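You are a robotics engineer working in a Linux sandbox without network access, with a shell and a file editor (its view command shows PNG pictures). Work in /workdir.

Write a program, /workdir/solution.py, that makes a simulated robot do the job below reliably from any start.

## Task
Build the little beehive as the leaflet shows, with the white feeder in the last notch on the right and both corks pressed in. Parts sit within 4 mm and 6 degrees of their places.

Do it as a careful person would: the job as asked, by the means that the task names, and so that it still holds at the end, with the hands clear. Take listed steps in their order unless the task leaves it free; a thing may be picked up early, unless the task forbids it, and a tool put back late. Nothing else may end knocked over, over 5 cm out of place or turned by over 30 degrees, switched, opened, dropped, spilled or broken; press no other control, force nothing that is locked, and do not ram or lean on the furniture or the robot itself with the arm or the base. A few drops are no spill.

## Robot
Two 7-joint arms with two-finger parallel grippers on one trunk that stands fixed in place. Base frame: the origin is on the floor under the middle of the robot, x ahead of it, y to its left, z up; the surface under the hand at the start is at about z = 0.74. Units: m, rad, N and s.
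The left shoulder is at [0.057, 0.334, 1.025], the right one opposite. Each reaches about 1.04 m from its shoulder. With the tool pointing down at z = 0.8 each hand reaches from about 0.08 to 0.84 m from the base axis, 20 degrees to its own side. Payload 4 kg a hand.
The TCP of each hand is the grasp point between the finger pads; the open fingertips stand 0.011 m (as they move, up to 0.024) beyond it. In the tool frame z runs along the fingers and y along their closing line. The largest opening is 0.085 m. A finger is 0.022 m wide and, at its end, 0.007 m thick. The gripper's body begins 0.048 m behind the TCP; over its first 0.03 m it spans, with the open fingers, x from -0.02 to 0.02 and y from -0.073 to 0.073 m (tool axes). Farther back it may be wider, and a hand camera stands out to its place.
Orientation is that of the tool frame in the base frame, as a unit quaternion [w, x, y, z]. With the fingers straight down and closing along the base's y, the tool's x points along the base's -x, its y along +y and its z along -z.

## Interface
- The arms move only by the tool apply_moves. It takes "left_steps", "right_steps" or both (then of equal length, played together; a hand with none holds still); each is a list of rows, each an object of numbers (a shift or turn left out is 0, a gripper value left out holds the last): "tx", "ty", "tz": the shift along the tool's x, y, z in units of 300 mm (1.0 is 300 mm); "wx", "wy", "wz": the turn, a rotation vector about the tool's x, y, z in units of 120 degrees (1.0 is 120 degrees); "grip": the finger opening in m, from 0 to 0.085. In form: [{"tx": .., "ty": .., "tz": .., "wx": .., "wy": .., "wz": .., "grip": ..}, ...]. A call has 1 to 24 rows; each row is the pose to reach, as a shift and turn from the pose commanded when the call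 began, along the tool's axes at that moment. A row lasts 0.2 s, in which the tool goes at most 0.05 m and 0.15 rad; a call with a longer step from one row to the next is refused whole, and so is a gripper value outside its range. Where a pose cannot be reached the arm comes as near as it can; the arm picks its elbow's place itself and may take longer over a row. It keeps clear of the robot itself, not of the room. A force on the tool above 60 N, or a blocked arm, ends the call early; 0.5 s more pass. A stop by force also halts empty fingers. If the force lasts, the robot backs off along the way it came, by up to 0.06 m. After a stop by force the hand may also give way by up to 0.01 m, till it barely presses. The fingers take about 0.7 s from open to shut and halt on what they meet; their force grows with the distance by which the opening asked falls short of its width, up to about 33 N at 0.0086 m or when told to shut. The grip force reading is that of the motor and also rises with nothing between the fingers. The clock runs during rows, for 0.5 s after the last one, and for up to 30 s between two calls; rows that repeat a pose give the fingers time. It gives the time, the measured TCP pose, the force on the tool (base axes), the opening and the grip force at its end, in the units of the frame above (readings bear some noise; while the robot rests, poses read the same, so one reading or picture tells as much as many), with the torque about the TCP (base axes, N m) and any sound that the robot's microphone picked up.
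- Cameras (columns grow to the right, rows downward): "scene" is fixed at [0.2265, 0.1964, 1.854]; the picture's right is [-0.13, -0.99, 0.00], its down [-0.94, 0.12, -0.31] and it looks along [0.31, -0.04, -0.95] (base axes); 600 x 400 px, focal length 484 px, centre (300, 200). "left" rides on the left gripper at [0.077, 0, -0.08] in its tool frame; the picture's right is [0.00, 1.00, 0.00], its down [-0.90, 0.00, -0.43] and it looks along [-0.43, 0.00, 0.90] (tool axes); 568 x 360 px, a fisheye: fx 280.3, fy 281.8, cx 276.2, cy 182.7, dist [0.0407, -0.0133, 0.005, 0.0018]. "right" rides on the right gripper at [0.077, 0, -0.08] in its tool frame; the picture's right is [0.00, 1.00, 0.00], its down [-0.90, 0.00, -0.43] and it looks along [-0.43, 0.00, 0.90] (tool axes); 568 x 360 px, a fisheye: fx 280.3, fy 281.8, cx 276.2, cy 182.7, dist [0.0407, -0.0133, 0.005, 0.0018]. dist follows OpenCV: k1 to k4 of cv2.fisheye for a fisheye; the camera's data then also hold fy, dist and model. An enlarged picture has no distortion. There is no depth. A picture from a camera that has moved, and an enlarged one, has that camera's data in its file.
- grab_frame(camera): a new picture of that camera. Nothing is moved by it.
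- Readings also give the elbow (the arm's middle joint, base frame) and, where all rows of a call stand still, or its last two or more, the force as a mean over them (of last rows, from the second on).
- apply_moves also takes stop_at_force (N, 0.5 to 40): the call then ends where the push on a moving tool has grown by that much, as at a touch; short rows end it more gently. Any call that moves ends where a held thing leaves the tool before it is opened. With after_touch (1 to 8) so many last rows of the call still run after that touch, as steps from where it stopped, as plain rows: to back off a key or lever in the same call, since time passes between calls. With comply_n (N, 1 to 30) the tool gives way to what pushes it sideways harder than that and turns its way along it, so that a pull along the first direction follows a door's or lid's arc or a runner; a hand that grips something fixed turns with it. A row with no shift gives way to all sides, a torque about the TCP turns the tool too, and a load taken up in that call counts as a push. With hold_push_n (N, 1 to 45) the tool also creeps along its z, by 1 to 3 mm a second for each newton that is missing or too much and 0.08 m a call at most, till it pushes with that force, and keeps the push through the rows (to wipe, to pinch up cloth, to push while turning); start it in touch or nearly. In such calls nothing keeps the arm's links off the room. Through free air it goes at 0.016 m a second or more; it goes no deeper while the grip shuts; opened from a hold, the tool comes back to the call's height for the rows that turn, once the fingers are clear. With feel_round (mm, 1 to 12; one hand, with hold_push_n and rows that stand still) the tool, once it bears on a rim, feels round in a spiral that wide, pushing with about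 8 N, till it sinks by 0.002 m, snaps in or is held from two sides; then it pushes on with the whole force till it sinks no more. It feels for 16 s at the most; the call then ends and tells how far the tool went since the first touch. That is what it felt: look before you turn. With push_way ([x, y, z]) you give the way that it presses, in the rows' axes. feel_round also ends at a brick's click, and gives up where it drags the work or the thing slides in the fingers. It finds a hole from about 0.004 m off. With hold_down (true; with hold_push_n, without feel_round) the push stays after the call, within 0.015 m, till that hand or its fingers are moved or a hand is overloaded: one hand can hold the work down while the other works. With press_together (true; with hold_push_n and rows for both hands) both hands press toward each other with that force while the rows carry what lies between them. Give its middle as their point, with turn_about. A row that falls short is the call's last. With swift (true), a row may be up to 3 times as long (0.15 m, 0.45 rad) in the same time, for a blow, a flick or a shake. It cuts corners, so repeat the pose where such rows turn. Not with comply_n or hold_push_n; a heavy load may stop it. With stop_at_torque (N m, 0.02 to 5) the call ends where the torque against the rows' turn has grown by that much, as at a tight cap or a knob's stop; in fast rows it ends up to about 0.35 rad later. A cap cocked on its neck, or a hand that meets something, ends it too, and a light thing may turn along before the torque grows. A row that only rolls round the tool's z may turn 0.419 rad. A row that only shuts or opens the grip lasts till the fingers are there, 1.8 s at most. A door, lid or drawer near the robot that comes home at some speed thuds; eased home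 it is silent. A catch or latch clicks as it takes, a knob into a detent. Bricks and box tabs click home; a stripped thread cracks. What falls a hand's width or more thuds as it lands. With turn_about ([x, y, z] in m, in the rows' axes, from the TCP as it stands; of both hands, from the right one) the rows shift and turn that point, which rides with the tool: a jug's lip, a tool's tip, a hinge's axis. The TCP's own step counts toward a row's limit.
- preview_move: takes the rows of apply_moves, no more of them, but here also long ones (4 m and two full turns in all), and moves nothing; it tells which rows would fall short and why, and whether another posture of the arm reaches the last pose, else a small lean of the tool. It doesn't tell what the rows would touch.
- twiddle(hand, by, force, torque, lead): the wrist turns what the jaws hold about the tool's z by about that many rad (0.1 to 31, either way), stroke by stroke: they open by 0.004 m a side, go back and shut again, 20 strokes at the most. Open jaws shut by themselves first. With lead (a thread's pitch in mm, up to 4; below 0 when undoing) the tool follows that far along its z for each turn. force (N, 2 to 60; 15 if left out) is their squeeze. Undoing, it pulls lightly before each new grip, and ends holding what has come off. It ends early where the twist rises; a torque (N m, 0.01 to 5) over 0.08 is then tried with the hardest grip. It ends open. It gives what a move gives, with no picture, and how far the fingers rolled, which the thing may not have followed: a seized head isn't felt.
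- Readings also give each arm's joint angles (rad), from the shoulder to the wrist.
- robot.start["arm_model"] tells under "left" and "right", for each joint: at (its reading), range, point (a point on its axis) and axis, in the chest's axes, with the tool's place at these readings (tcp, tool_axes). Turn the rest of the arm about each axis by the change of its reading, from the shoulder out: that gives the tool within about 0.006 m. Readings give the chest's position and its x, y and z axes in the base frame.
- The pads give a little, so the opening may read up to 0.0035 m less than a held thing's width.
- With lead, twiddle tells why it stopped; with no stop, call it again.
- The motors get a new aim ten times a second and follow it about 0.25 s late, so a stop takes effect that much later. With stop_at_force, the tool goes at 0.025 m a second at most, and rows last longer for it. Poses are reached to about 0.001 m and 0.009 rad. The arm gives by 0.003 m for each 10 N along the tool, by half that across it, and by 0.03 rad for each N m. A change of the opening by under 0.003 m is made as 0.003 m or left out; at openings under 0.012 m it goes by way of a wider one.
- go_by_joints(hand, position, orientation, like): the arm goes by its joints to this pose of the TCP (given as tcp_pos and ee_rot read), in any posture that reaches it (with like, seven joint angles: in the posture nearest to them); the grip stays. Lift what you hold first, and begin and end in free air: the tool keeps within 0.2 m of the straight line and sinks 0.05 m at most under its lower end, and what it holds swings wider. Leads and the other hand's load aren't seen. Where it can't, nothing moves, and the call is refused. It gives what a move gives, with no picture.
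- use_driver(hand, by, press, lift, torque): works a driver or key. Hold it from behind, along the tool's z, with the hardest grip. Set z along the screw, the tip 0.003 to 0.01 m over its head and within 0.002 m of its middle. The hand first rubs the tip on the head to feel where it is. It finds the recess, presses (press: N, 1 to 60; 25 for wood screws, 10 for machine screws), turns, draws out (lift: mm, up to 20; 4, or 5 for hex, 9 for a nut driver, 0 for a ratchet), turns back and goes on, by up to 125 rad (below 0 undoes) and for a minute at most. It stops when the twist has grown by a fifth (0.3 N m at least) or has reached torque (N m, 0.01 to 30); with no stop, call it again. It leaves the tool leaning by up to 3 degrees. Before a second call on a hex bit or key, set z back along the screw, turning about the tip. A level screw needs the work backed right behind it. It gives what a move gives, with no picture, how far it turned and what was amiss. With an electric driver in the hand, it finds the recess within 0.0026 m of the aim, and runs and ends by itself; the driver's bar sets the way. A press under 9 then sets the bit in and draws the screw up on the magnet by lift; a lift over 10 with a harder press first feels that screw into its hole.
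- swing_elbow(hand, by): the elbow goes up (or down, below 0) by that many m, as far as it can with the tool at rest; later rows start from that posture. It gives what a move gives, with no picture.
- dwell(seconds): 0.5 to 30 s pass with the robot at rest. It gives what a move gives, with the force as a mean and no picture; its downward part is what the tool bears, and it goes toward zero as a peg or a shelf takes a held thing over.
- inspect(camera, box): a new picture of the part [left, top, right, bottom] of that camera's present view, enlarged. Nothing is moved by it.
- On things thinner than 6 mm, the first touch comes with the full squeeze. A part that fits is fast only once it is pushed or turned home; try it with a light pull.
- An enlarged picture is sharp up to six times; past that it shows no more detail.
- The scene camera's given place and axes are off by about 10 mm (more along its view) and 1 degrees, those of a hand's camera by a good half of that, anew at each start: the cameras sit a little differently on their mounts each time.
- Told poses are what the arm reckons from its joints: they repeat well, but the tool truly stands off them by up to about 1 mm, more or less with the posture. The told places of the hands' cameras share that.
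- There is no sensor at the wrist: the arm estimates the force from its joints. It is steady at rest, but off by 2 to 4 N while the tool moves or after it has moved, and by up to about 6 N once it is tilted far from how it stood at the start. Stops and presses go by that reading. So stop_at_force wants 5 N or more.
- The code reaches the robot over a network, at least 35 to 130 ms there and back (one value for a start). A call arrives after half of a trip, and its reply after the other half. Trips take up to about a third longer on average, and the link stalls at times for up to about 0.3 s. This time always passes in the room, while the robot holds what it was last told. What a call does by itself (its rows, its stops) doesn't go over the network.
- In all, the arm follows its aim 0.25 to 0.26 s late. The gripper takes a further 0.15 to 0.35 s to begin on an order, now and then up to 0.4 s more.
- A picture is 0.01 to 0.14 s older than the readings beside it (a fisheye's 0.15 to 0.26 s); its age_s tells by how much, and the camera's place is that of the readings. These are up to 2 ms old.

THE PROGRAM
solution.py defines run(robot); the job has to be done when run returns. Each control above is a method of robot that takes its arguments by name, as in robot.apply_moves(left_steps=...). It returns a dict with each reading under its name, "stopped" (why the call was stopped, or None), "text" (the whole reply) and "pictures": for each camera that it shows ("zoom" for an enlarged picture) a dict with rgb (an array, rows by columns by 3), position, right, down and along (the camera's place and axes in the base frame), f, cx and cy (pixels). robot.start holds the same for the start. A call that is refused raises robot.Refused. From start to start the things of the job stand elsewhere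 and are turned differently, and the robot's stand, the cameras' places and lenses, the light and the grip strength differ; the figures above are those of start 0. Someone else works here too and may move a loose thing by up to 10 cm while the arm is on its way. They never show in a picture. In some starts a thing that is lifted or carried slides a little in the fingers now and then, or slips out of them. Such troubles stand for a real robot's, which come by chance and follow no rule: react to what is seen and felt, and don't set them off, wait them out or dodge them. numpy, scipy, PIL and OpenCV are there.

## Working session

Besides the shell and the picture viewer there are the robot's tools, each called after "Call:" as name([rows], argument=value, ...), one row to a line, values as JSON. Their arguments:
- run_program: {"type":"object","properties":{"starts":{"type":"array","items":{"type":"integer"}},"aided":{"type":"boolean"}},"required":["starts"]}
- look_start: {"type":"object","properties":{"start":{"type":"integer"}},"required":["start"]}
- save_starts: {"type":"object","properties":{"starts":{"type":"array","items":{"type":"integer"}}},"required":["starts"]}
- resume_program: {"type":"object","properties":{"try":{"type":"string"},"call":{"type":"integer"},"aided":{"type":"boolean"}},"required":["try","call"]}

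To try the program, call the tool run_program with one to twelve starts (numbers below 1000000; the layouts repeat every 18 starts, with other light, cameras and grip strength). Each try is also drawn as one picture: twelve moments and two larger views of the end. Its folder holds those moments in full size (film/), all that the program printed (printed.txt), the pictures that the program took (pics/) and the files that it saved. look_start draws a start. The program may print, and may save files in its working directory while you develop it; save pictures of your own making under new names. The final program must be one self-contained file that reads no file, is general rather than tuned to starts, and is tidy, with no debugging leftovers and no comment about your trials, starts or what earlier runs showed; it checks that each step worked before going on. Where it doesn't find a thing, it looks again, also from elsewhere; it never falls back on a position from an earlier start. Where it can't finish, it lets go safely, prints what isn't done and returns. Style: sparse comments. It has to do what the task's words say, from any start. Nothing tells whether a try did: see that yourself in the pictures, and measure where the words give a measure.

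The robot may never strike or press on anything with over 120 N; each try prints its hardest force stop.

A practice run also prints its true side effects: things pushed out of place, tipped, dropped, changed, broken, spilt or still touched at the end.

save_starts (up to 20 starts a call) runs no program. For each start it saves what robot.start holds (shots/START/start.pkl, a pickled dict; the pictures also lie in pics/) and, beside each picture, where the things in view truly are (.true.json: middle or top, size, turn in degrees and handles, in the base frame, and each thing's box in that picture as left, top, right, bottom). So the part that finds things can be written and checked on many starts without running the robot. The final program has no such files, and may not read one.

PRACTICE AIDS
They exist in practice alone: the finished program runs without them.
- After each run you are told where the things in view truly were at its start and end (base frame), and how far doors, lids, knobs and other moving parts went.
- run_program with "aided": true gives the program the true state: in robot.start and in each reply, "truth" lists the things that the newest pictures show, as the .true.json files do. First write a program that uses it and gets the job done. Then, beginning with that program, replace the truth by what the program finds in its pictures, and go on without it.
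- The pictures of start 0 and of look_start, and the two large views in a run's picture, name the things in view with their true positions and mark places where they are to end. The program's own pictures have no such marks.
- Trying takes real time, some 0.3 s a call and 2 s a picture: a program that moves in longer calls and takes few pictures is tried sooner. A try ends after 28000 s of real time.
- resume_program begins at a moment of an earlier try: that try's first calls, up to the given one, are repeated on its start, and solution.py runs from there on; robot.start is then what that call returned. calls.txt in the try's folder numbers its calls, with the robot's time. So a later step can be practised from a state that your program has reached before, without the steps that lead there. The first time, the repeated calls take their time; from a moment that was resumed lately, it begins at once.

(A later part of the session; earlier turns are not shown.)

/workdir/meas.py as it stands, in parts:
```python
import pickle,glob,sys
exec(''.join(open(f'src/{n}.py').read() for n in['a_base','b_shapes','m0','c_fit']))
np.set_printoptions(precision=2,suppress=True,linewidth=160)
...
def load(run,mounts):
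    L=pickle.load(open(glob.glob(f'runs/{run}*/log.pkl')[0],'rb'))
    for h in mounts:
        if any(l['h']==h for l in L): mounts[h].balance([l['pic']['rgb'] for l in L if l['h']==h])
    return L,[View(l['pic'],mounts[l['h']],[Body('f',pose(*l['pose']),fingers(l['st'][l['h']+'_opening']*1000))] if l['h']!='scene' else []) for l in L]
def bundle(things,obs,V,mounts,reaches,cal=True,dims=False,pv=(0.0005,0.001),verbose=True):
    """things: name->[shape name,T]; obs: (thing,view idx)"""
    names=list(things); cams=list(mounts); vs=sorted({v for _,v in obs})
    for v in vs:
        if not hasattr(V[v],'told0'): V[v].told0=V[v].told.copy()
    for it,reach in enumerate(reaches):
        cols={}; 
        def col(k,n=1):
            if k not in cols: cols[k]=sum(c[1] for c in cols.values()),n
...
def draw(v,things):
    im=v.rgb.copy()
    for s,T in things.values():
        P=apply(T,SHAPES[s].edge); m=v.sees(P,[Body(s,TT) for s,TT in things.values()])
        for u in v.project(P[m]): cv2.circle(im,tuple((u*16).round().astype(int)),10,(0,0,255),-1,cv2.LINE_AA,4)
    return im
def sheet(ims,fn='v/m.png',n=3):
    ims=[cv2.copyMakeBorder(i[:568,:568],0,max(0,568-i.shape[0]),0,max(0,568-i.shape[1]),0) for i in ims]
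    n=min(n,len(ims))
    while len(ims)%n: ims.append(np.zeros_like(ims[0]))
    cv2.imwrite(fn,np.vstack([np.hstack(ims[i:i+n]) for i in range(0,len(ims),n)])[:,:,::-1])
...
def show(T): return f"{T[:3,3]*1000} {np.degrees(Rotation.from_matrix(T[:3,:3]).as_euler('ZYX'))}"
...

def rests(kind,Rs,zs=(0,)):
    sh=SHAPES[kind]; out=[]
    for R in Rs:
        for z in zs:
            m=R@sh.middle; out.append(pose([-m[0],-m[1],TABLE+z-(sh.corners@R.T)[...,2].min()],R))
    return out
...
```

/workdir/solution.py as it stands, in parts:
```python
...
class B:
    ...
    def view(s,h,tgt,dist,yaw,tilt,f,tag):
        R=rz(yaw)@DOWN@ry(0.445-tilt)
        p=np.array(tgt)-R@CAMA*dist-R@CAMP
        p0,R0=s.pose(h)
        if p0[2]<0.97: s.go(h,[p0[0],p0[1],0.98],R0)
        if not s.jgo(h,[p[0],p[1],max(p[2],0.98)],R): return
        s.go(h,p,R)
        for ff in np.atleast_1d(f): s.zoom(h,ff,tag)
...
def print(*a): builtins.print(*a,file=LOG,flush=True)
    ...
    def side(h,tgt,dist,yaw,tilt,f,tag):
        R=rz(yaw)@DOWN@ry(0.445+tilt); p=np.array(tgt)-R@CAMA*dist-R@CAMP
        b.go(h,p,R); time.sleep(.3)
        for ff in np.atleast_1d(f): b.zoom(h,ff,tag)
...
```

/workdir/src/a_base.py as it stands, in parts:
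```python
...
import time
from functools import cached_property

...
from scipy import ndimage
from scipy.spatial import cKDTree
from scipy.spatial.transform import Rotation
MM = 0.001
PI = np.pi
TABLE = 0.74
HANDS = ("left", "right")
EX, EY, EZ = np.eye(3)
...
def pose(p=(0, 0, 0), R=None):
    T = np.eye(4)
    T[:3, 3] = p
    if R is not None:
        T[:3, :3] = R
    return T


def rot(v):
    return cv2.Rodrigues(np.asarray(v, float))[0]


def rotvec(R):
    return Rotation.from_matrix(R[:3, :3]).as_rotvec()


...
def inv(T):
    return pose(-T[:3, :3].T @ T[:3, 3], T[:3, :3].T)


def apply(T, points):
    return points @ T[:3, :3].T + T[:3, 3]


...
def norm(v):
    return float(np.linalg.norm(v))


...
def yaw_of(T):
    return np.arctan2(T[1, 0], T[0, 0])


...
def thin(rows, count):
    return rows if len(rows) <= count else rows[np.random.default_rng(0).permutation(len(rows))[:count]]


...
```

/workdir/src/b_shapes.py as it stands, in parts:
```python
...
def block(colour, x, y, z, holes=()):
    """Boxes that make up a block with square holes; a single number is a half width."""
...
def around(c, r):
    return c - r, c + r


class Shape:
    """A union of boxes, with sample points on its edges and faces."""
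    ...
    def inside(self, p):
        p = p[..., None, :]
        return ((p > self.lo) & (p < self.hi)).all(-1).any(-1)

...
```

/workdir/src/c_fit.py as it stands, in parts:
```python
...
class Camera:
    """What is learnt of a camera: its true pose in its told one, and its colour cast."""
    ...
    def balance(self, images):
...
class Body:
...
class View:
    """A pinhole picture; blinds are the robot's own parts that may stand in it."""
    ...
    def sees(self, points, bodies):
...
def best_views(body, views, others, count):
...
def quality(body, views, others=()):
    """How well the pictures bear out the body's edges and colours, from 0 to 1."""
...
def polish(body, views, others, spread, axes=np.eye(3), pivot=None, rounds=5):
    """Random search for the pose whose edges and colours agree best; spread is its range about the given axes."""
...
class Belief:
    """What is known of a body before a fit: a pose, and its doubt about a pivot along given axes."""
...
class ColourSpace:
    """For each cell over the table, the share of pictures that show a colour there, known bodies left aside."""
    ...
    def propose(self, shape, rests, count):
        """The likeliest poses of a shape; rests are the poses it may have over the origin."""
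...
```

View /workdir/v/m.png

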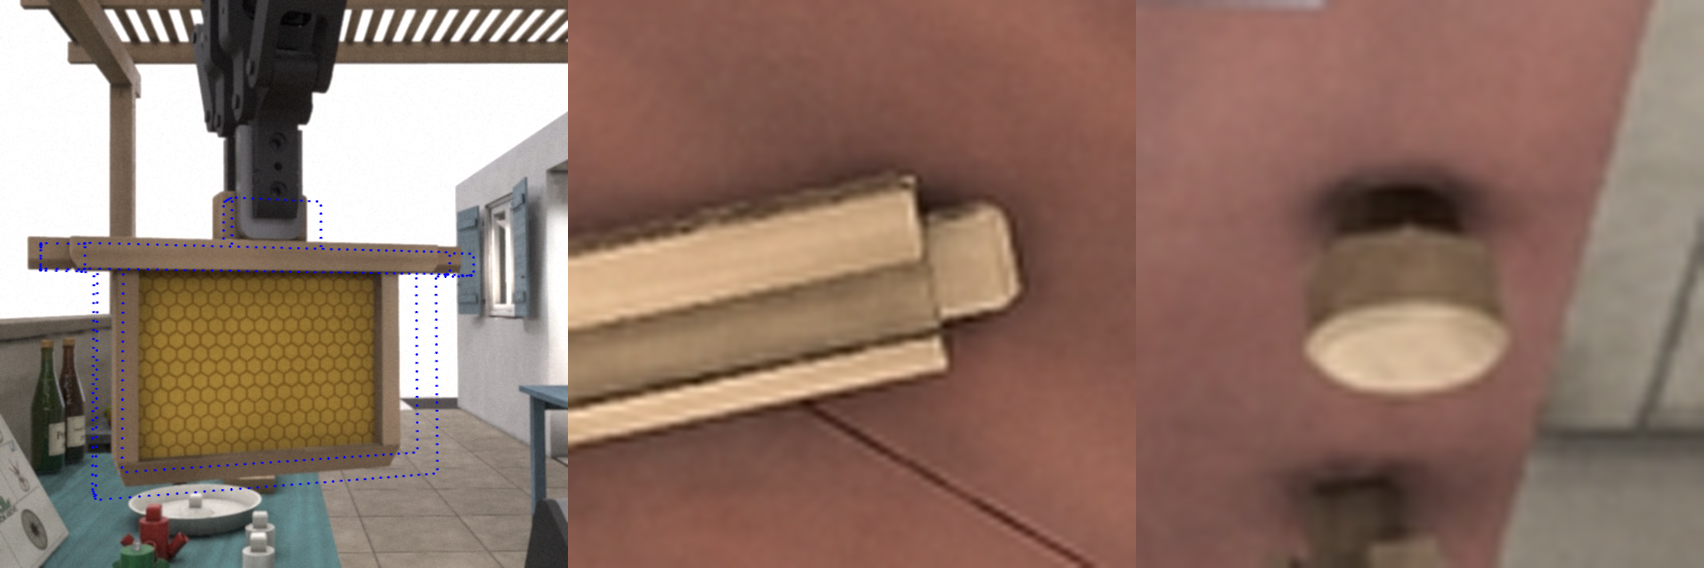

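```bash
cd /workdir
cat > src/b2_kit.py <<'E'
CORNERS = ((1, 1), (-1, 1), (-1, -1), (1, -1))
NOTCHES = (-70, -42, -14, 14, 42, 70)
DECK = 26
STRIP_SOCKETS, STRIP_SLOT = (-120, -58, 4, 66), 124


def kit():
    teeth = [(around(x, 6.8), 7, (90, 101)) for x in NOTCHES]
    sockets = [(around(97 * a, 8.35), around(68 * b, 8.35), (11, 27)) for a, b in CORNERS]
    grooves = [((-16, -8), (-3.5, 9.5), 200), ((-3.5, 9.5), (-16, -8), 200)]
    slots = [(99, around(y, 6.9), (6, 40)) for y in (-75, -25, 25, 75)]

    def hanger(colour, holes=()):
        ends = [((6 * a, 12 * a), (64 * b, 78 * b), 20) for a, b in CORNERS]
        return block(colour, 11, 77, (-9, 0), [*ends, *holes]) + block(colour, 5.9, 15.8, (0, 16.5))
    return {
        "floor": Shape(block(WOOD, 118, 89, (0, DECK), [(56, 36, (21.5, 27)), (46, 26.5, 30), *sockets])
                       + block(YELLOW, 46, (-125, -89), (10, 18))),
        "screen": Shape(block(WHITE, 55, 35, (0, 3.4)) + block(WHITE, 21, 5.5, (3.4, 17)), pitch=2),
        "post": Shape(block(WOOD, 15, 15, (0, 120), grooves) + block(WOOD, 8, 8, (-14, 0)), pitch=2),
        "side": Shape(block(GREEN, 59.4, 6, (0, 100)), pitch=2),
        "back": Shape(block(GREEN, 88.4, 6, (0, 100), teeth)),
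        "front": Shape(block(YELLOW, 88.4, 6, (0, 100), [*teeth, (16, 7, (4, 16))])
                       + block(OTHER, 29, (-12, -6), (4, 33.5), [(18, 20, 40), (23.2, 10, 40)])),
        "gate": Shape(block(RED, 22.5, (-3.1, 0), (0, 68), [(around(x, 3.55), 9, (6, 14.8)) for x in (-11, 0, 11)])
                      + block(RED, 8.9, (-17.6, -3.1), (51.2, 67.2)), pitch=1.5),
        "frame": Shape(hanger(WOOD) + block(WOOD, 7.7, 50, (-80, -9), [(9, 44, (-74, 0))])
                       + block(YELLOW, 2, 44, (-74, -9))),
        "feeder": Shape(hanger(WHITE, [(6.8, (20 * s, 43 * s), 30) for s in (1, -1)]) + block(WHITE, 10.5, 50, (-80, -9))),
        "roof": Shape(block(GREEN, 122, 93, (0, 34), [(114, 85, 26)]) + block(WOOD, 40, 8, (34, 54)),
                      rings=[(70 * s, 34 * s, 34, 10.3) for s in (1, -1)]),
        "cork": Shape(block(WOOD, 10.5, 10.5, (14, 28)) + block(WOOD, 7, 7, (0, 14)),
                      rings=[(0, 0, 28, 14.6)], pitch=2, round_=True),
        "strip": Shape(block(WOOD, 145, 30, (0, 30), [*((around(x, 8.7), 8.7, (15, 31)) for x in STRIP_SOCKETS),
                                                      (around(STRIP_SLOT, 2.1), 23.2, (8, 31))])),
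        "rack": Shape(block(WOOD, 55, 96, (0, 30), [(35, 99, 40), *slots])),
        "stand": Shape(block(WOOD, 125, 76, (0, 90), [(130, 66, (10, 99))])),
        "leaflet": Shape(block(WHITE, 200, (0, 300), (-3, 0)), pitch=6),
    }


SHAPES = kit()


def fingertip(opening):
    """How far the fingertips stand beyond the TCP."""
    return np.sqrt(0.05715 ** 2 - (opening / 2 - 0.005) ** 2) - 0.0322


@lru_cache(None)
def hand_shape(opening_mm):
    half, tip = opening_mm / 2, fingertip(opening_mm * MM) / MM
    boxes = (block(OTHER, 20, 43, (-100, -47)) + block(OTHER, 38, 38, (-300, -100))
             + block(OTHER, (-56, 96), 16, (-120, -80), [((-34, 60), 20, (-100, 0))])
             + block(OTHER, (38, 80), 45, (-165, -132)))
    for s in (1, -1):
        boxes += (block(OTHER, 11, (s * half, s * (half + 7)), (tip - 38, tip - 2))
                  + block(OTHER, 9, (s * half, s * (half + 7)), (tip - 2, tip))
                  + block(OTHER, 7.5, (s * (half + 7), s * (half + 13)), (tip - 38, tip - 6))
                  + block(OTHER, 18, (s * half, s * (half + 16)), (-50, tip - 38))
                  + block(OTHER, 15, (s * (half + 16), s * (half + 34)), (tip - 56, tip - 41))
                  + block(OTHER, 15, (s * (half + 16), s * (0.66 * half + 47)), (tip - 72, tip - 56))
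                  + block(OTHER, 15, (s * 40, s * (0.27 * half + 62)), (-95, tip - 72)))
    shape = Shape(boxes, pitch=0)
    skin = []
    for lo, hi in zip(shape.lo, shape.hi):
        pitch = 0.006 if hi[2] > -0.01 else 0.011 if hi[2] > -0.09 else 0.026
        grid = np.stack(np.meshgrid(*[np.linspace(l, h, int((h - l) / pitch) + 2) for l, h in zip(lo, hi)]), -1)
        skin.append(grid[((grid == lo) | (grid == hi)).any(-1)])
    shape.skin = np.vstack(skin)
    return shape


def hand_at(T, opening):
    return Body("hand", T, hand_shape(round(opening / MM)))


E
sed -i 's/import cached_property/import cached_property, lru_cache/; s/^from scipy.spatial import cKDTree/from scipy.optimize import least_squares\nfrom scipy.spatial import cKDTree/' src/a_base.py
cat > src/d_find.py <<'E'
# ---------------------------------------------------------------- finding the things

COUNTS = {"floor": 1, "roof": 1, "leaflet": 1, "screen": 1, "front": 1, "back": 1, "side": 2, "feeder": 1, "stand": 1,
          "frame": 5, "strip": 1, "rack": 1, "post": 4, "cork": 2, "gate": 1}
FIXTURES = ("leaflet", "stand", "strip", "rack")
LEVEL = (0.005, 0.005, 0.001, 0.004, 0.004, 0.05)
FREE = (0.005, 0.005, 0.005, 0.08, 0.08, 0.08)
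SEEN = 0.45


def spins(count, span=2 * PI, tilt=(0, 0, 0)):
    return [rot(EZ * span * k / count) @ rot(tilt) for k in range(count)]


def resting(kind, rotations, heights=(0,)):
    shape = SHAPES[kind]
    return [pose(np.r_[-(R @ shape.middle)[:2], TABLE + h * MM - (shape.corners @ R[2]).min()], R)
            for R in rotations for h in heights]


def usual_rests(kind):
    if kind == "post":
        return resting(kind, spins(6, PI / 2), (0, 16)) + resting(kind, spins(30, PI, EX * PI / 2))
    if kind == "gate":
        return resting(kind, spins(24, tilt=-EX * PI / 2) + spins(24, tilt=EX * 1.29) + spins(24, tilt=EY * PI / 2))
    if kind == "leaflet":
        return resting(kind, spins(72, tilt=EX * 0.9))
    if kind == "cork":
        return resting(kind, spins(1))
    height = {"side": 6, "back": 6, "front": 6, "frame": 16, "feeder": 16}.get(kind, 0)
    return resting(kind, spins(90) if kind == "floor" else spins(45, PI), (height,))


def odd_rests(kind):
    if kind == "post":
        leans = [R @ rot(EZ * roll) for tilt in np.arange(0.17, 1.5, 0.17) for roll in (0, PI / 4)
                 for R in spins(int(30 * np.sin(tilt)), tilt=EX * tilt)]
        return resting(kind, leans) + resting(kind, spins(30, PI, EX * PI / 2), (DECK,))
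    return []


def look_alikes(body):
    """Poses in which the body has much the same outline."""
    turns = {"post": [rot(EX * flip) @ R for flip in (0, PI) for R in spins(4)], "front": spins(2),
             "gate": [rot(EX * flip) @ R for flip in (0, PI) for R in spins(2)]}.get(body.kind, spins(1))
    middle = {"post": [0, 0, 0.06], "gate": [0, -0.0015, 0.034]}.get(body.kind, [0, 0, 0])
    return [body.T @ pose(middle - R @ middle, R) for R in turns]


def doubt_of(kind):
    return FREE if kind in ("post", "gate", "side", "back", "front") else LEVEL


def settle(body, views, others, wide=1.0):
    """Brings a rough pose onto the pictures, and picks the best of its look-alikes."""
    near = [b for b in others if norm(b.middle - body.middle) < b.shape.radius + body.shape.radius + 0.12]
    views = best_views(body, views, near, 5)
    if not views:
        body.quality = 0.0
        return body
    swing = min(0.12, 0.005 / body.shape.radius)
    level = doubt_of(body.kind) is LEVEL
    spread = np.array([0.004, 0.004, 0.001, 0, 0, swing] if level else [0.004] * 3 + [swing] * 3)
    polish(body, views, near, spread * wide)
    trials = [body.put(T) for T in look_alikes(body)]
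    for trial in trials:
        if len(trials) > 1:
            polish(trial, views, near, [0.002, 0.002, 0.004, 0.04, 0.04, 0.15], trial.T[:3, :3], rounds=4)
        fit([Belief(trial, doubt_of(body.kind))], views, near, (2.5, 1.5, 1.2))
        trial.quality = quality(trial, views, near)
    best = max(trials, key=lambda t: t.quality)
    body.T, body.quality = best.T, best.quality
    return body


def clashes(body, others):
    points = apply(body.T, thin(body.shape.face - 0.002 * body.shape.normal, 150))
    for other in others:
        local = np.abs(apply(inv(other.T), points) - other.shape.middle)
        if other.kind == body.kind and (local < other.shape.half).all(1).mean() > 0.15:
            return True
        if other.kind != "leaflet" and other.shape.inside(apply(inv(other.T), points)).mean() > 0.12:
            return True
    return points[:, 2].min() < TABLE - 0.005


def search(kind, count, views, known):
    """Finds up to count more things of a kind among the known ones."""
    shape, found = SHAPES[kind], []
    for rests in (usual_rests, odd_rests):
        if len(found) == count or not rests(kind):
            break
        hidden = [b for b in known + found if (b.kind, kind) != ("stand", "frame")]
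        space = ColourSpace(views, hidden, set(shape.tint.tolist()))
        trials = []
        for T in space.propose(shape, rests(kind), 2 * count + 3):
            trial = Body(kind, T)
            sure = [t for t in trials if t.quality > 0.62]
            if len(sure) + len(found) == count:
                break
            if not clashes(trial, sure) and not clashes(settle(trial, views, known + found + sure), known + found + sure):
                trials.append(trial)
        for trial in sorted(trials, key=lambda t: -t.quality):
            if trial.quality > SEEN and len(found) < count and not clashes(trial, found):
                found.append(trial)
        note("search", kind, [(round(t.quality, 2), t.middle.round(3).tolist()) for t in trials])  # DEV
    return found


def floor_in(view, T):
    """The floor's pose in the camera's own frame, if this picture shows it well."""
    body = Body("floor", T)
    if view.sees(apply(T, thin(body.shape.face, 80)), []).mean() < 0.55:
        return None
    polish(body, [view], [], [0.009, 0.009, 0.004, 0, 0, 0.03], rounds=6)
    fit([Belief(body, [0.02] * 6)], [view], reaches=(4, 3, 2, 1.5, 1, 1))
    return inv(view.T) @ body.T if quality(body, [view]) > 0.55 else None


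def calibrate(camera, rolled, others, floor):
    """Learns the camera's mount from pictures of the floor; those in rolled differ only by a roll of the wrist."""
    rolled, others = ([(v.told, T) for v in group for T in [floor_in(v, floor)] if T is not None]
                      for group in (rolled, others))
    if len(rolled) < 2:
        return None

    def unpack(x):
        return (pose(x[:3], rot(x[3:6])), pose([x[6], x[7], TABLE], rot(EZ * x[8])), pose(x[9:12], rot(x[12:])))

    def misfit(x):
        mount, place, sag = unpack(x)
        errors = [x[:6] / 0.01, x[9:] / np.repeat([0.001, 0.003], 3)]
        for group, seen_at, doubt in ((rolled, place @ sag, (0.0002, 0.0015)), (others, place, (0.0015, 0.004))):
            for told, T in group:
                D = inv(seen_at) @ told @ mount @ T
                errors.append(np.r_[D[:3, 3], rotvec(D)] / np.repeat(doubt, 3))
        return np.concatenate(errors)
    start = np.r_[np.zeros(6), floor[:2, 3], yaw_of(floor), np.zeros(6)]
    result = least_squares(misfit, start, loss="soft_l1", x_scale=0.001)
    camera.mount, place, _ = unpack(result.x)
    note("calibrated", len(rolled), len(others), (result.x * 1000).round(1), result.fun.std().round(2))  # DEV
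    return place


E
cat > dev.py <<'E'
import pickle,glob,sys,json
VERB=True
def note(*a):
    if VERB: print(*a)
exec(''.join(open(f'src/{n}.py').read() for n in['a_base','b_shapes','b2_kit','c_fit','d_find']))
_m=open('meas.py').read(); exec(_m[_m.index('def bundle'):_m.index('def rests')])
np.set_printoptions(precision=2,suppress=True,linewidth=200)
def load(run):
    L=pickle.load(open(glob.glob(f'runs/{run}/log.pkl')[0],'rb')); cams={h:Camera() for h in HANDS}
    L=[l for l in L if l['h']!='scene']
    for h in cams: cams[h].balance([l['pic']['rgb'] for l in L if l['h']==h])
    return L,[View(l['pic'],cams[l['h']],[hand_at(pose(*l['pose']),l['st'][l['h']+'_opening'])]) for l in L],cams
def drawb(v,bodies): return draw(v,{i:(b.kind,b.T) for i,b in enumerate(bodies)})
def truth(s):
    T={}
    for c in['scene','left','right']:
        for t in json.load(open(f'shots/{s%18}/pics/000_{c}.true.json'))['things']: T[(t['name'],tuple(t['centre']))]=t
    return list(T.values())
E
cat > t5.py <<'E'
exec(open('dev.py').read())
out={}
for s in[1,4,6,12,14,17]:
    L,V,cams=load(f'007_start{s}'); t=time.time()
    sp=ColourSpace(V[:7],[],{WOOD,YELLOW}); P=sp.propose(SHAPES['floor'],usual_rests('floor'),3)
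    print(s,show(P[0]),round(time.time()-t,1))
    F=calibrate(cams['left'],V[7:11],V[:7],P[0]); F2=calibrate(cams['right'],V[15:19],V[11:15],P[0])
    tr=[t for t in truth(s) if t['name']=='hive floor'][0]
    print('   ',(Body('floor',F).middle-tr['centre'])*1000,(Body('floor',F2).middle-tr['centre'])*1000,round(time.time()-t,1))
    out[s]={h:c.mount for h,c in cams.items()}
pickle.dump(out,open('mounts.pkl','wb'))
L,V,cams=load('007_start12')
pal=np.array([[120,60,60],[230,200,150],[0,160,0],[255,220,0],[255,0,0],[255,255,255],[0,0,0]],np.uint8)
sheet([V[14].rgb,V[12].rgb,pal[V[3].labels]])
E
python3 t5.py
```

```text
1 [578.01 107.37 740.  ] [92.  0.  0.] 0.9Traceback (most recent call last):
  File "/workdir/t5.py", line 9, in <module>
    print('   ',(Body('floor',F).middle-tr['centre'])*1000,(Body('floor',F2).middle-tr['centre'])*1000,round(time.time()-t,1))
                 ^^^^^^^^^^^^^^^^^^^^^^
  File "<string>", line 323, in middle
  File "<string>", line 52, in apply
TypeError: 'NoneType' object is not subscriptable
```

View /workdir/v/m.png

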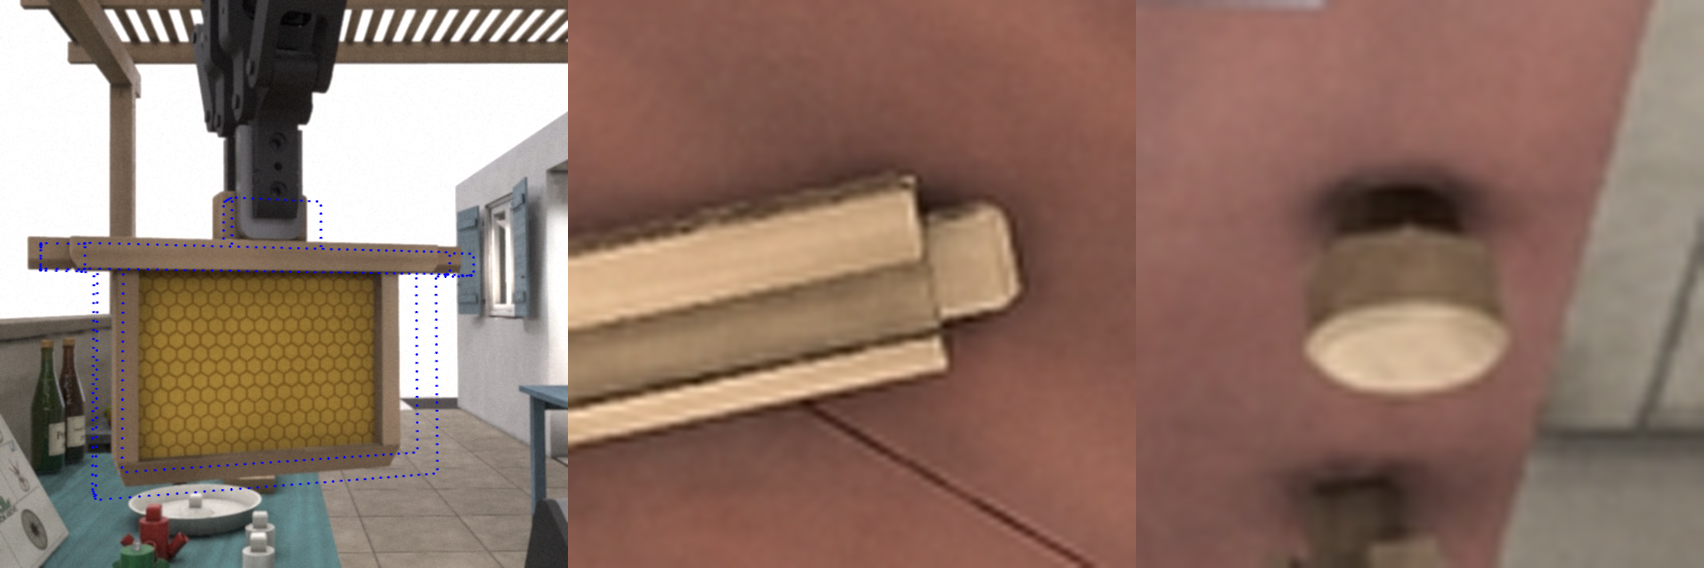

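```bash
cd /workdir; ls; ls src runs; wc -l src/*.py
```

```text
dev.py
meas.py
mont.py
mounts0.pkl
pics
runs
sheet.py
shots
solution.py
src
start0
t1.py
t2.py
t3.py
t4.py
t5.py
th0.pkl
v
runs:
002_start1
003_start0
004_start0
006_start0
007_start1
007_start12
007_start14
007_start17
007_start4
007_start6
008_start0
009_start0

src:
a_base.py
b2_kit.py
b_shapes.py
c_fit.py
d_find.py
dev0.py
m0.py
x1.py
x2.py
x3.py
   92 src/a_base.py
   77 src/b2_kit.py
  104 src/b_shapes.py
  357 src/c_fit.py
  144 src/d_find.py
   85 src/dev0.py
   19 src/m0.py
   27 src/x1.py
   27 src/x2.py
   41 src/x3.py
  973 total
```

```bash
cd /workdir/src; cat a_base.py b_shapes.py b2_kit.py
```

```text
"""Builds the little beehive: finds the parts by fitting their shapes to pictures and sets them in one by one."""
import itertools
import time
from functools import cached_property, lru_cache

import cv2
import numpy as np
from scipy import ndimage
from scipy.optimize import least_squares
from scipy.spatial import cKDTree
from scipy.spatial.transform import Rotation

MM = 0.001
PI = np.pi
TABLE = 0.74
HANDS = ("left", "right")
EX, EY, EZ = np.eye(3)


# ---------------------------------------------------------------- poses

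def pose(p=(0, 0, 0), R=None):
    T = np.eye(4)
    T[:3, 3] = p
    if R is not None:
        T[:3, :3] = R
    return T


def rot(v):
    return cv2.Rodrigues(np.asarray(v, float))[0]


def rotvec(R):
    return Rotation.from_matrix(R[:3, :3]).as_rotvec()


def at(x=0.0, y=0.0, z=0.0, yaw=0.0):
    """A pose given in millimetres."""
    return pose(np.array([x, y, z]) * MM, rot(EZ * yaw))


def turn(v):
    return pose(R=rot(v))


def inv(T):
    return pose(-T[:3, :3].T @ T[:3, 3], T[:3, :3].T)


def apply(T, points):
    return points @ T[:3, :3].T + T[:3, 3]


def shifted(T, d):
    return pose(T[:3, 3] + d, T[:3, :3])


def nudged(T, step, pivot):
    R = rot(step[3:])
    return pose(R @ (T[:3, 3] - pivot) + pivot + step[:3], R @ T[:3, :3])


def norm(v):
    return float(np.linalg.norm(v))


def unit(v):
    return v / (np.linalg.norm(v, axis=-1, keepdims=True) + 1e-12)


def gap(A, B):
    return norm(A[:3, 3] - B[:3, 3]), norm(rotvec(A[:3, :3].T @ B[:3, :3]))


def yaw_of(T):
    return np.arctan2(T[1, 0], T[0, 0])


def wrap(a):
    return (a + PI) % (2 * PI) - PI


def thin(rows, count):
    return rows if len(rows) <= count else rows[np.random.default_rng(0).permutation(len(rows))[:count]]


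def segment_distance(p, a, b):
    t = np.clip((p - a) @ (b - a) / ((b - a) @ (b - a) + 1e-12), 0, 1)
    return np.linalg.norm(p - a - t[..., None] * (b - a), axis=-1)


# ---------------------------------------------------------------- shapes (millimetres)

TOP, WOOD, GREEN, YELLOW, RED, WHITE, OTHER = range(7)


def block(colour, x, y, z, holes=()):
    """Boxes that make up a block with square holes; a single number is a half width."""
    def span(*ranges):
        return np.array([(-r, r) if np.isscalar(r) else sorted(r) for r in ranges], float).T
    pieces = [span(x, y, z)]
    for hole in holes:
        h, kept = span(*hole), []
        for b in pieces:
            if np.any(h[0] >= b[1]) or np.any(h[1] <= b[0]):
                kept.append(b)
                continue
            for axis, side in itertools.product((2, 0, 1), (0, 1)):
                if b[0, axis] < h[side, axis] < b[1, axis]:
                    kept.append(b.copy())
                    kept[-1][1 - side, axis] = b[side, axis] = h[side, axis]
        pieces = kept
    return [(b[0] * MM, b[1] * MM, colour) for b in pieces]


def around(c, r):
    return c - r, c + r


class Shape:
    """A union of boxes, with sample points on its edges and faces."""

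    def __init__(self, boxes, rings=(), pitch=3.0, round_=False):
        self.lo, self.hi, self.colours = (np.array(a) for a in zip(*boxes))
        self.middle = (self.lo.min(0) + self.hi.max(0)) / 2
        self.half = (self.hi.max(0) - self.lo.min(0)) / 2
        self.radius = norm(self.half)
        picks = np.array(list(itertools.product((False, True), repeat=3)))
        self.corners = np.where(picks, self.hi[:, None], self.lo[:, None])
        if pitch:
            self.sample_edges(rings, pitch * MM, round_)
            self.sample_faces(2 * pitch * MM)

    def inside(self, p):
        p = p[..., None, :]
        return ((p > self.lo) & (p < self.hi)).all(-1).any(-1)

    def sample_edges(self, rings, pitch, round_):
        points, ways = [], []
        for a in () if round_ else range(3):
            b, c = (a + 1) % 3, (a + 2) % 3
            cuts = np.unique(np.r_[self.lo[:, a], self.hi[:, a]].round(6))
            lines = {(u, v) for lo, hi in zip(self.lo.round(6), self.hi.round(6))
                     for u in (lo[b], hi[b]) for v in (lo[c], hi[c])}
            for u, v in sorted(lines):
                probe = np.zeros((4, len(cuts) - 1, 3))
                probe[..., a] = (cuts[1:] + cuts[:-1]) / 2
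                probe[..., b] = u + 1e-5 * np.array([[1], [1], [-1], [-1]])
                probe[..., c] = v + 1e-5 * np.array([[1], [-1], [1], [-1]])
                change = np.diff(np.r_[0, self.inside(probe).sum(0) == 1, 0].astype(int))
                for start, end in zip(cuts[change > 0], cuts[change < 0]):
                    n = max(1, round((end - start) / pitch))
                    p = np.zeros((n, 3))
                    p[:, a], p[:, b], p[:, c] = start + (np.arange(n) + 0.5) * (end - start) / n, u, v
                    points.append(p)
                    ways.append(np.tile(np.eye(3)[a], (n, 1)))
        for x, y, z, r in rings:
            t = np.linspace(0, 2 * PI, 28, endpoint=False)
            points.append(np.c_[x + r * np.cos(t), y + r * np.sin(t), z + 0 * t] * MM)
            ways.append(np.c_[-np.sin(t), np.cos(t), 0 * t])
        self.edge, self.way = np.vstack(points), np.vstack(ways)

    def sample_faces(self, pitch):
        points, normals, colours = [], [], []
        for (lo, hi, colour), a, side in itertools.product(zip(self.lo, self.hi, self.colours), range(3), (-1, 1)):
            counts = np.maximum(1, np.round((hi - lo) / pitch)).astype(int)
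            ticks = [l + (np.arange(n) + 0.5001) * (h - l) / n for l, h, n in zip(lo, hi, counts)]
            ticks[a] = [hi[a] if side > 0 else lo[a]]
            normal = side * np.eye(3)[a]
            p = np.stack(np.meshgrid(*ticks), -1).reshape(-1, 3)
            p = p[~self.inside(p + 1e-5 * normal)]
            points.append(p)
            normals.append(np.tile(normal, (len(p), 1)))
            colours += [colour] * len(p)
        self.face, self.normal, self.tint = np.vstack(points), np.vstack(normals), np.array(colours)

    def hides(self, eye, points, grow=0.0):
        """Which sight lines from the eye to the points pass through the shape."""
        ray = points - eye
        step = 1 / np.where(np.abs(ray) < 1e-9, 1e-9, ray)
        last = 1 - 0.0008 / np.linalg.norm(ray, axis=1)

        def crossed(lo, hi, rows):
            a, b = (lo - grow - eye) * step[rows, None], (hi + grow - eye) * step[rows, None]
            enter, leave = np.minimum(a, b).max(2), np.maximum(a, b).min(2)
            return ((enter < leave - 1e-6) & (enter < last[rows, None]) & (leave > 0)).any(1)
        hit = crossed(self.middle - self.half, self.middle + self.half, slice(None))
        hit[hit] = crossed(self.lo, self.hi, hit.copy())
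        return hit

    def distance(self, points):
        d = np.maximum(self.lo - points[:, None], points[:, None] - self.hi)
        return (np.linalg.norm(np.maximum(d, 0), axis=2) + np.minimum(d.max(2), 0)).min(1)


CORNERS = ((1, 1), (-1, 1), (-1, -1), (1, -1))
NOTCHES = (-70, -42, -14, 14, 42, 70)
DECK = 26
STRIP_SOCKETS, STRIP_SLOT = (-120, -58, 4, 66), 124


def kit():
    teeth = [(around(x, 6.8), 7, (90, 101)) for x in NOTCHES]
    sockets = [(around(97 * a, 8.35), around(68 * b, 8.35), (11, 27)) for a, b in CORNERS]
    grooves = [((-16, -8), (-3.5, 9.5), 200), ((-3.5, 9.5), (-16, -8), 200)]
    slots = [(99, around(y, 6.9), (6, 40)) for y in (-75, -25, 25, 75)]

    def hanger(colour, holes=()):
        ends = [((6 * a, 12 * a), (64 * b, 78 * b), 20) for a, b in CORNERS]
        return block(colour, 11, 77, (-9, 0), [*ends, *holes]) + block(colour, 5.9, 15.8, (0, 16.5))
    return {
        "floor": Shape(block(WOOD, 118, 89, (0, DECK), [(56, 36, (21.5, 27)), (46, 26.5, 30), *sockets])
                       + block(YELLOW, 46, (-125, -89), (10, 18))),
        "screen": Shape(block(WHITE, 55, 35, (0, 3.4)) + block(WHITE, 21, 5.5, (3.4, 17)), pitch=2),
        "post": Shape(block(WOOD, 15, 15, (0, 120), grooves) + block(WOOD, 8, 8, (-14, 0)), pitch=2),
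        "side": Shape(block(GREEN, 59.4, 6, (0, 100)), pitch=2),
        "back": Shape(block(GREEN, 88.4, 6, (0, 100), teeth)),
        "front": Shape(block(YELLOW, 88.4, 6, (0, 100), [*teeth, (16, 7, (4, 16))])
                       + block(OTHER, 29, (-12, -6), (4, 33.5), [(18, 20, 40), (23.2, 10, 40)])),
        "gate": Shape(block(RED, 22.5, (-3.1, 0), (0, 68), [(around(x, 3.55), 9, (6, 14.8)) for x in (-11, 0, 11)])
                      + block(RED, 8.9, (-17.6, -3.1), (51.2, 67.2)), pitch=1.5),
        "frame": Shape(hanger(WOOD) + block(WOOD, 7.7, 50, (-80, -9), [(9, 44, (-74, 0))])
                       + block(YELLOW, 2, 44, (-74, -9))),
        "feeder": Shape(hanger(WHITE, [(6.8, (20 * s, 43 * s), 30) for s in (1, -1)]) + block(WHITE, 10.5, 50, (-80, -9))),
        "roof": Shape(block(GREEN, 122, 93, (0, 34), [(114, 85, 26)]) + block(WOOD, 40, 8, (34, 54)),
                      rings=[(70 * s, 34 * s, 34, 10.3) for s in (1, -1)]),
        "cork": Shape(block(WOOD, 10.5, 10.5, (14, 28)) + block(WOOD, 7, 7, (0, 14)),
                      rings=[(0, 0, 28, 14.6)], pitch=2, round_=True),
        "strip": Shape(block(WOOD, 145, 30, (0, 30), [*((around(x, 8.7), 8.7, (15, 31)) for x in STRIP_SOCKETS),
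                                                      (around(STRIP_SLOT, 2.1), 23.2, (8, 31))])),
        "rack": Shape(block(WOOD, 55, 96, (0, 30), [(35, 99, 40), *slots])),
        "stand": Shape(block(WOOD, 125, 76, (0, 90), [(130, 66, (10, 99))])),
        "leaflet": Shape(block(WHITE, 200, (0, 300), (-3, 0)), pitch=6),
    }


SHAPES = kit()


def fingertip(opening):
    """How far the fingertips stand beyond the TCP."""
    return np.sqrt(0.05715 ** 2 - (opening / 2 - 0.005) ** 2) - 0.0322


@lru_cache(None)
def hand_shape(opening_mm):
    half, tip = opening_mm / 2, fingertip(opening_mm * MM) / MM
    boxes = (block(OTHER, 20, 43, (-100, -47)) + block(OTHER, 38, 38, (-300, -100))
             + block(OTHER, (-56, 96), 16, (-120, -80), [((-34, 60), 20, (-100, 0))])
             + block(OTHER, (38, 80), 45, (-165, -132)))
    for s in (1, -1):
        boxes += (block(OTHER, 11, (s * half, s * (half + 7)), (tip - 38, tip - 2))
                  + block(OTHER, 9, (s * half, s * (half + 7)), (tip - 2, tip))
                  + block(OTHER, 7.5, (s * (half + 7), s * (half + 13)), (tip - 38, tip - 6))
                  + block(OTHER, 18, (s * half, s * (half + 16)), (-50, tip - 38))
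                  + block(OTHER, 15, (s * (half + 16), s * (half + 34)), (tip - 56, tip - 41))
                  + block(OTHER, 15, (s * (half + 16), s * (0.66 * half + 47)), (tip - 72, tip - 56))
                  + block(OTHER, 15, (s * 40, s * (0.27 * half + 62)), (-95, tip - 72)))
    shape = Shape(boxes, pitch=0)
    skin = []
    for lo, hi in zip(shape.lo, shape.hi):
        pitch = 0.006 if hi[2] > -0.01 else 0.011 if hi[2] > -0.09 else 0.026
        grid = np.stack(np.meshgrid(*[np.linspace(l, h, int((h - l) / pitch) + 2) for l, h in zip(lo, hi)]), -1)
        skin.append(grid[((grid == lo) | (grid == hi)).any(-1)])
    shape.skin = np.vstack(skin)
    return shape


def hand_at(T, opening):
    return Body("hand", T, hand_shape(round(opening / MM)))
```

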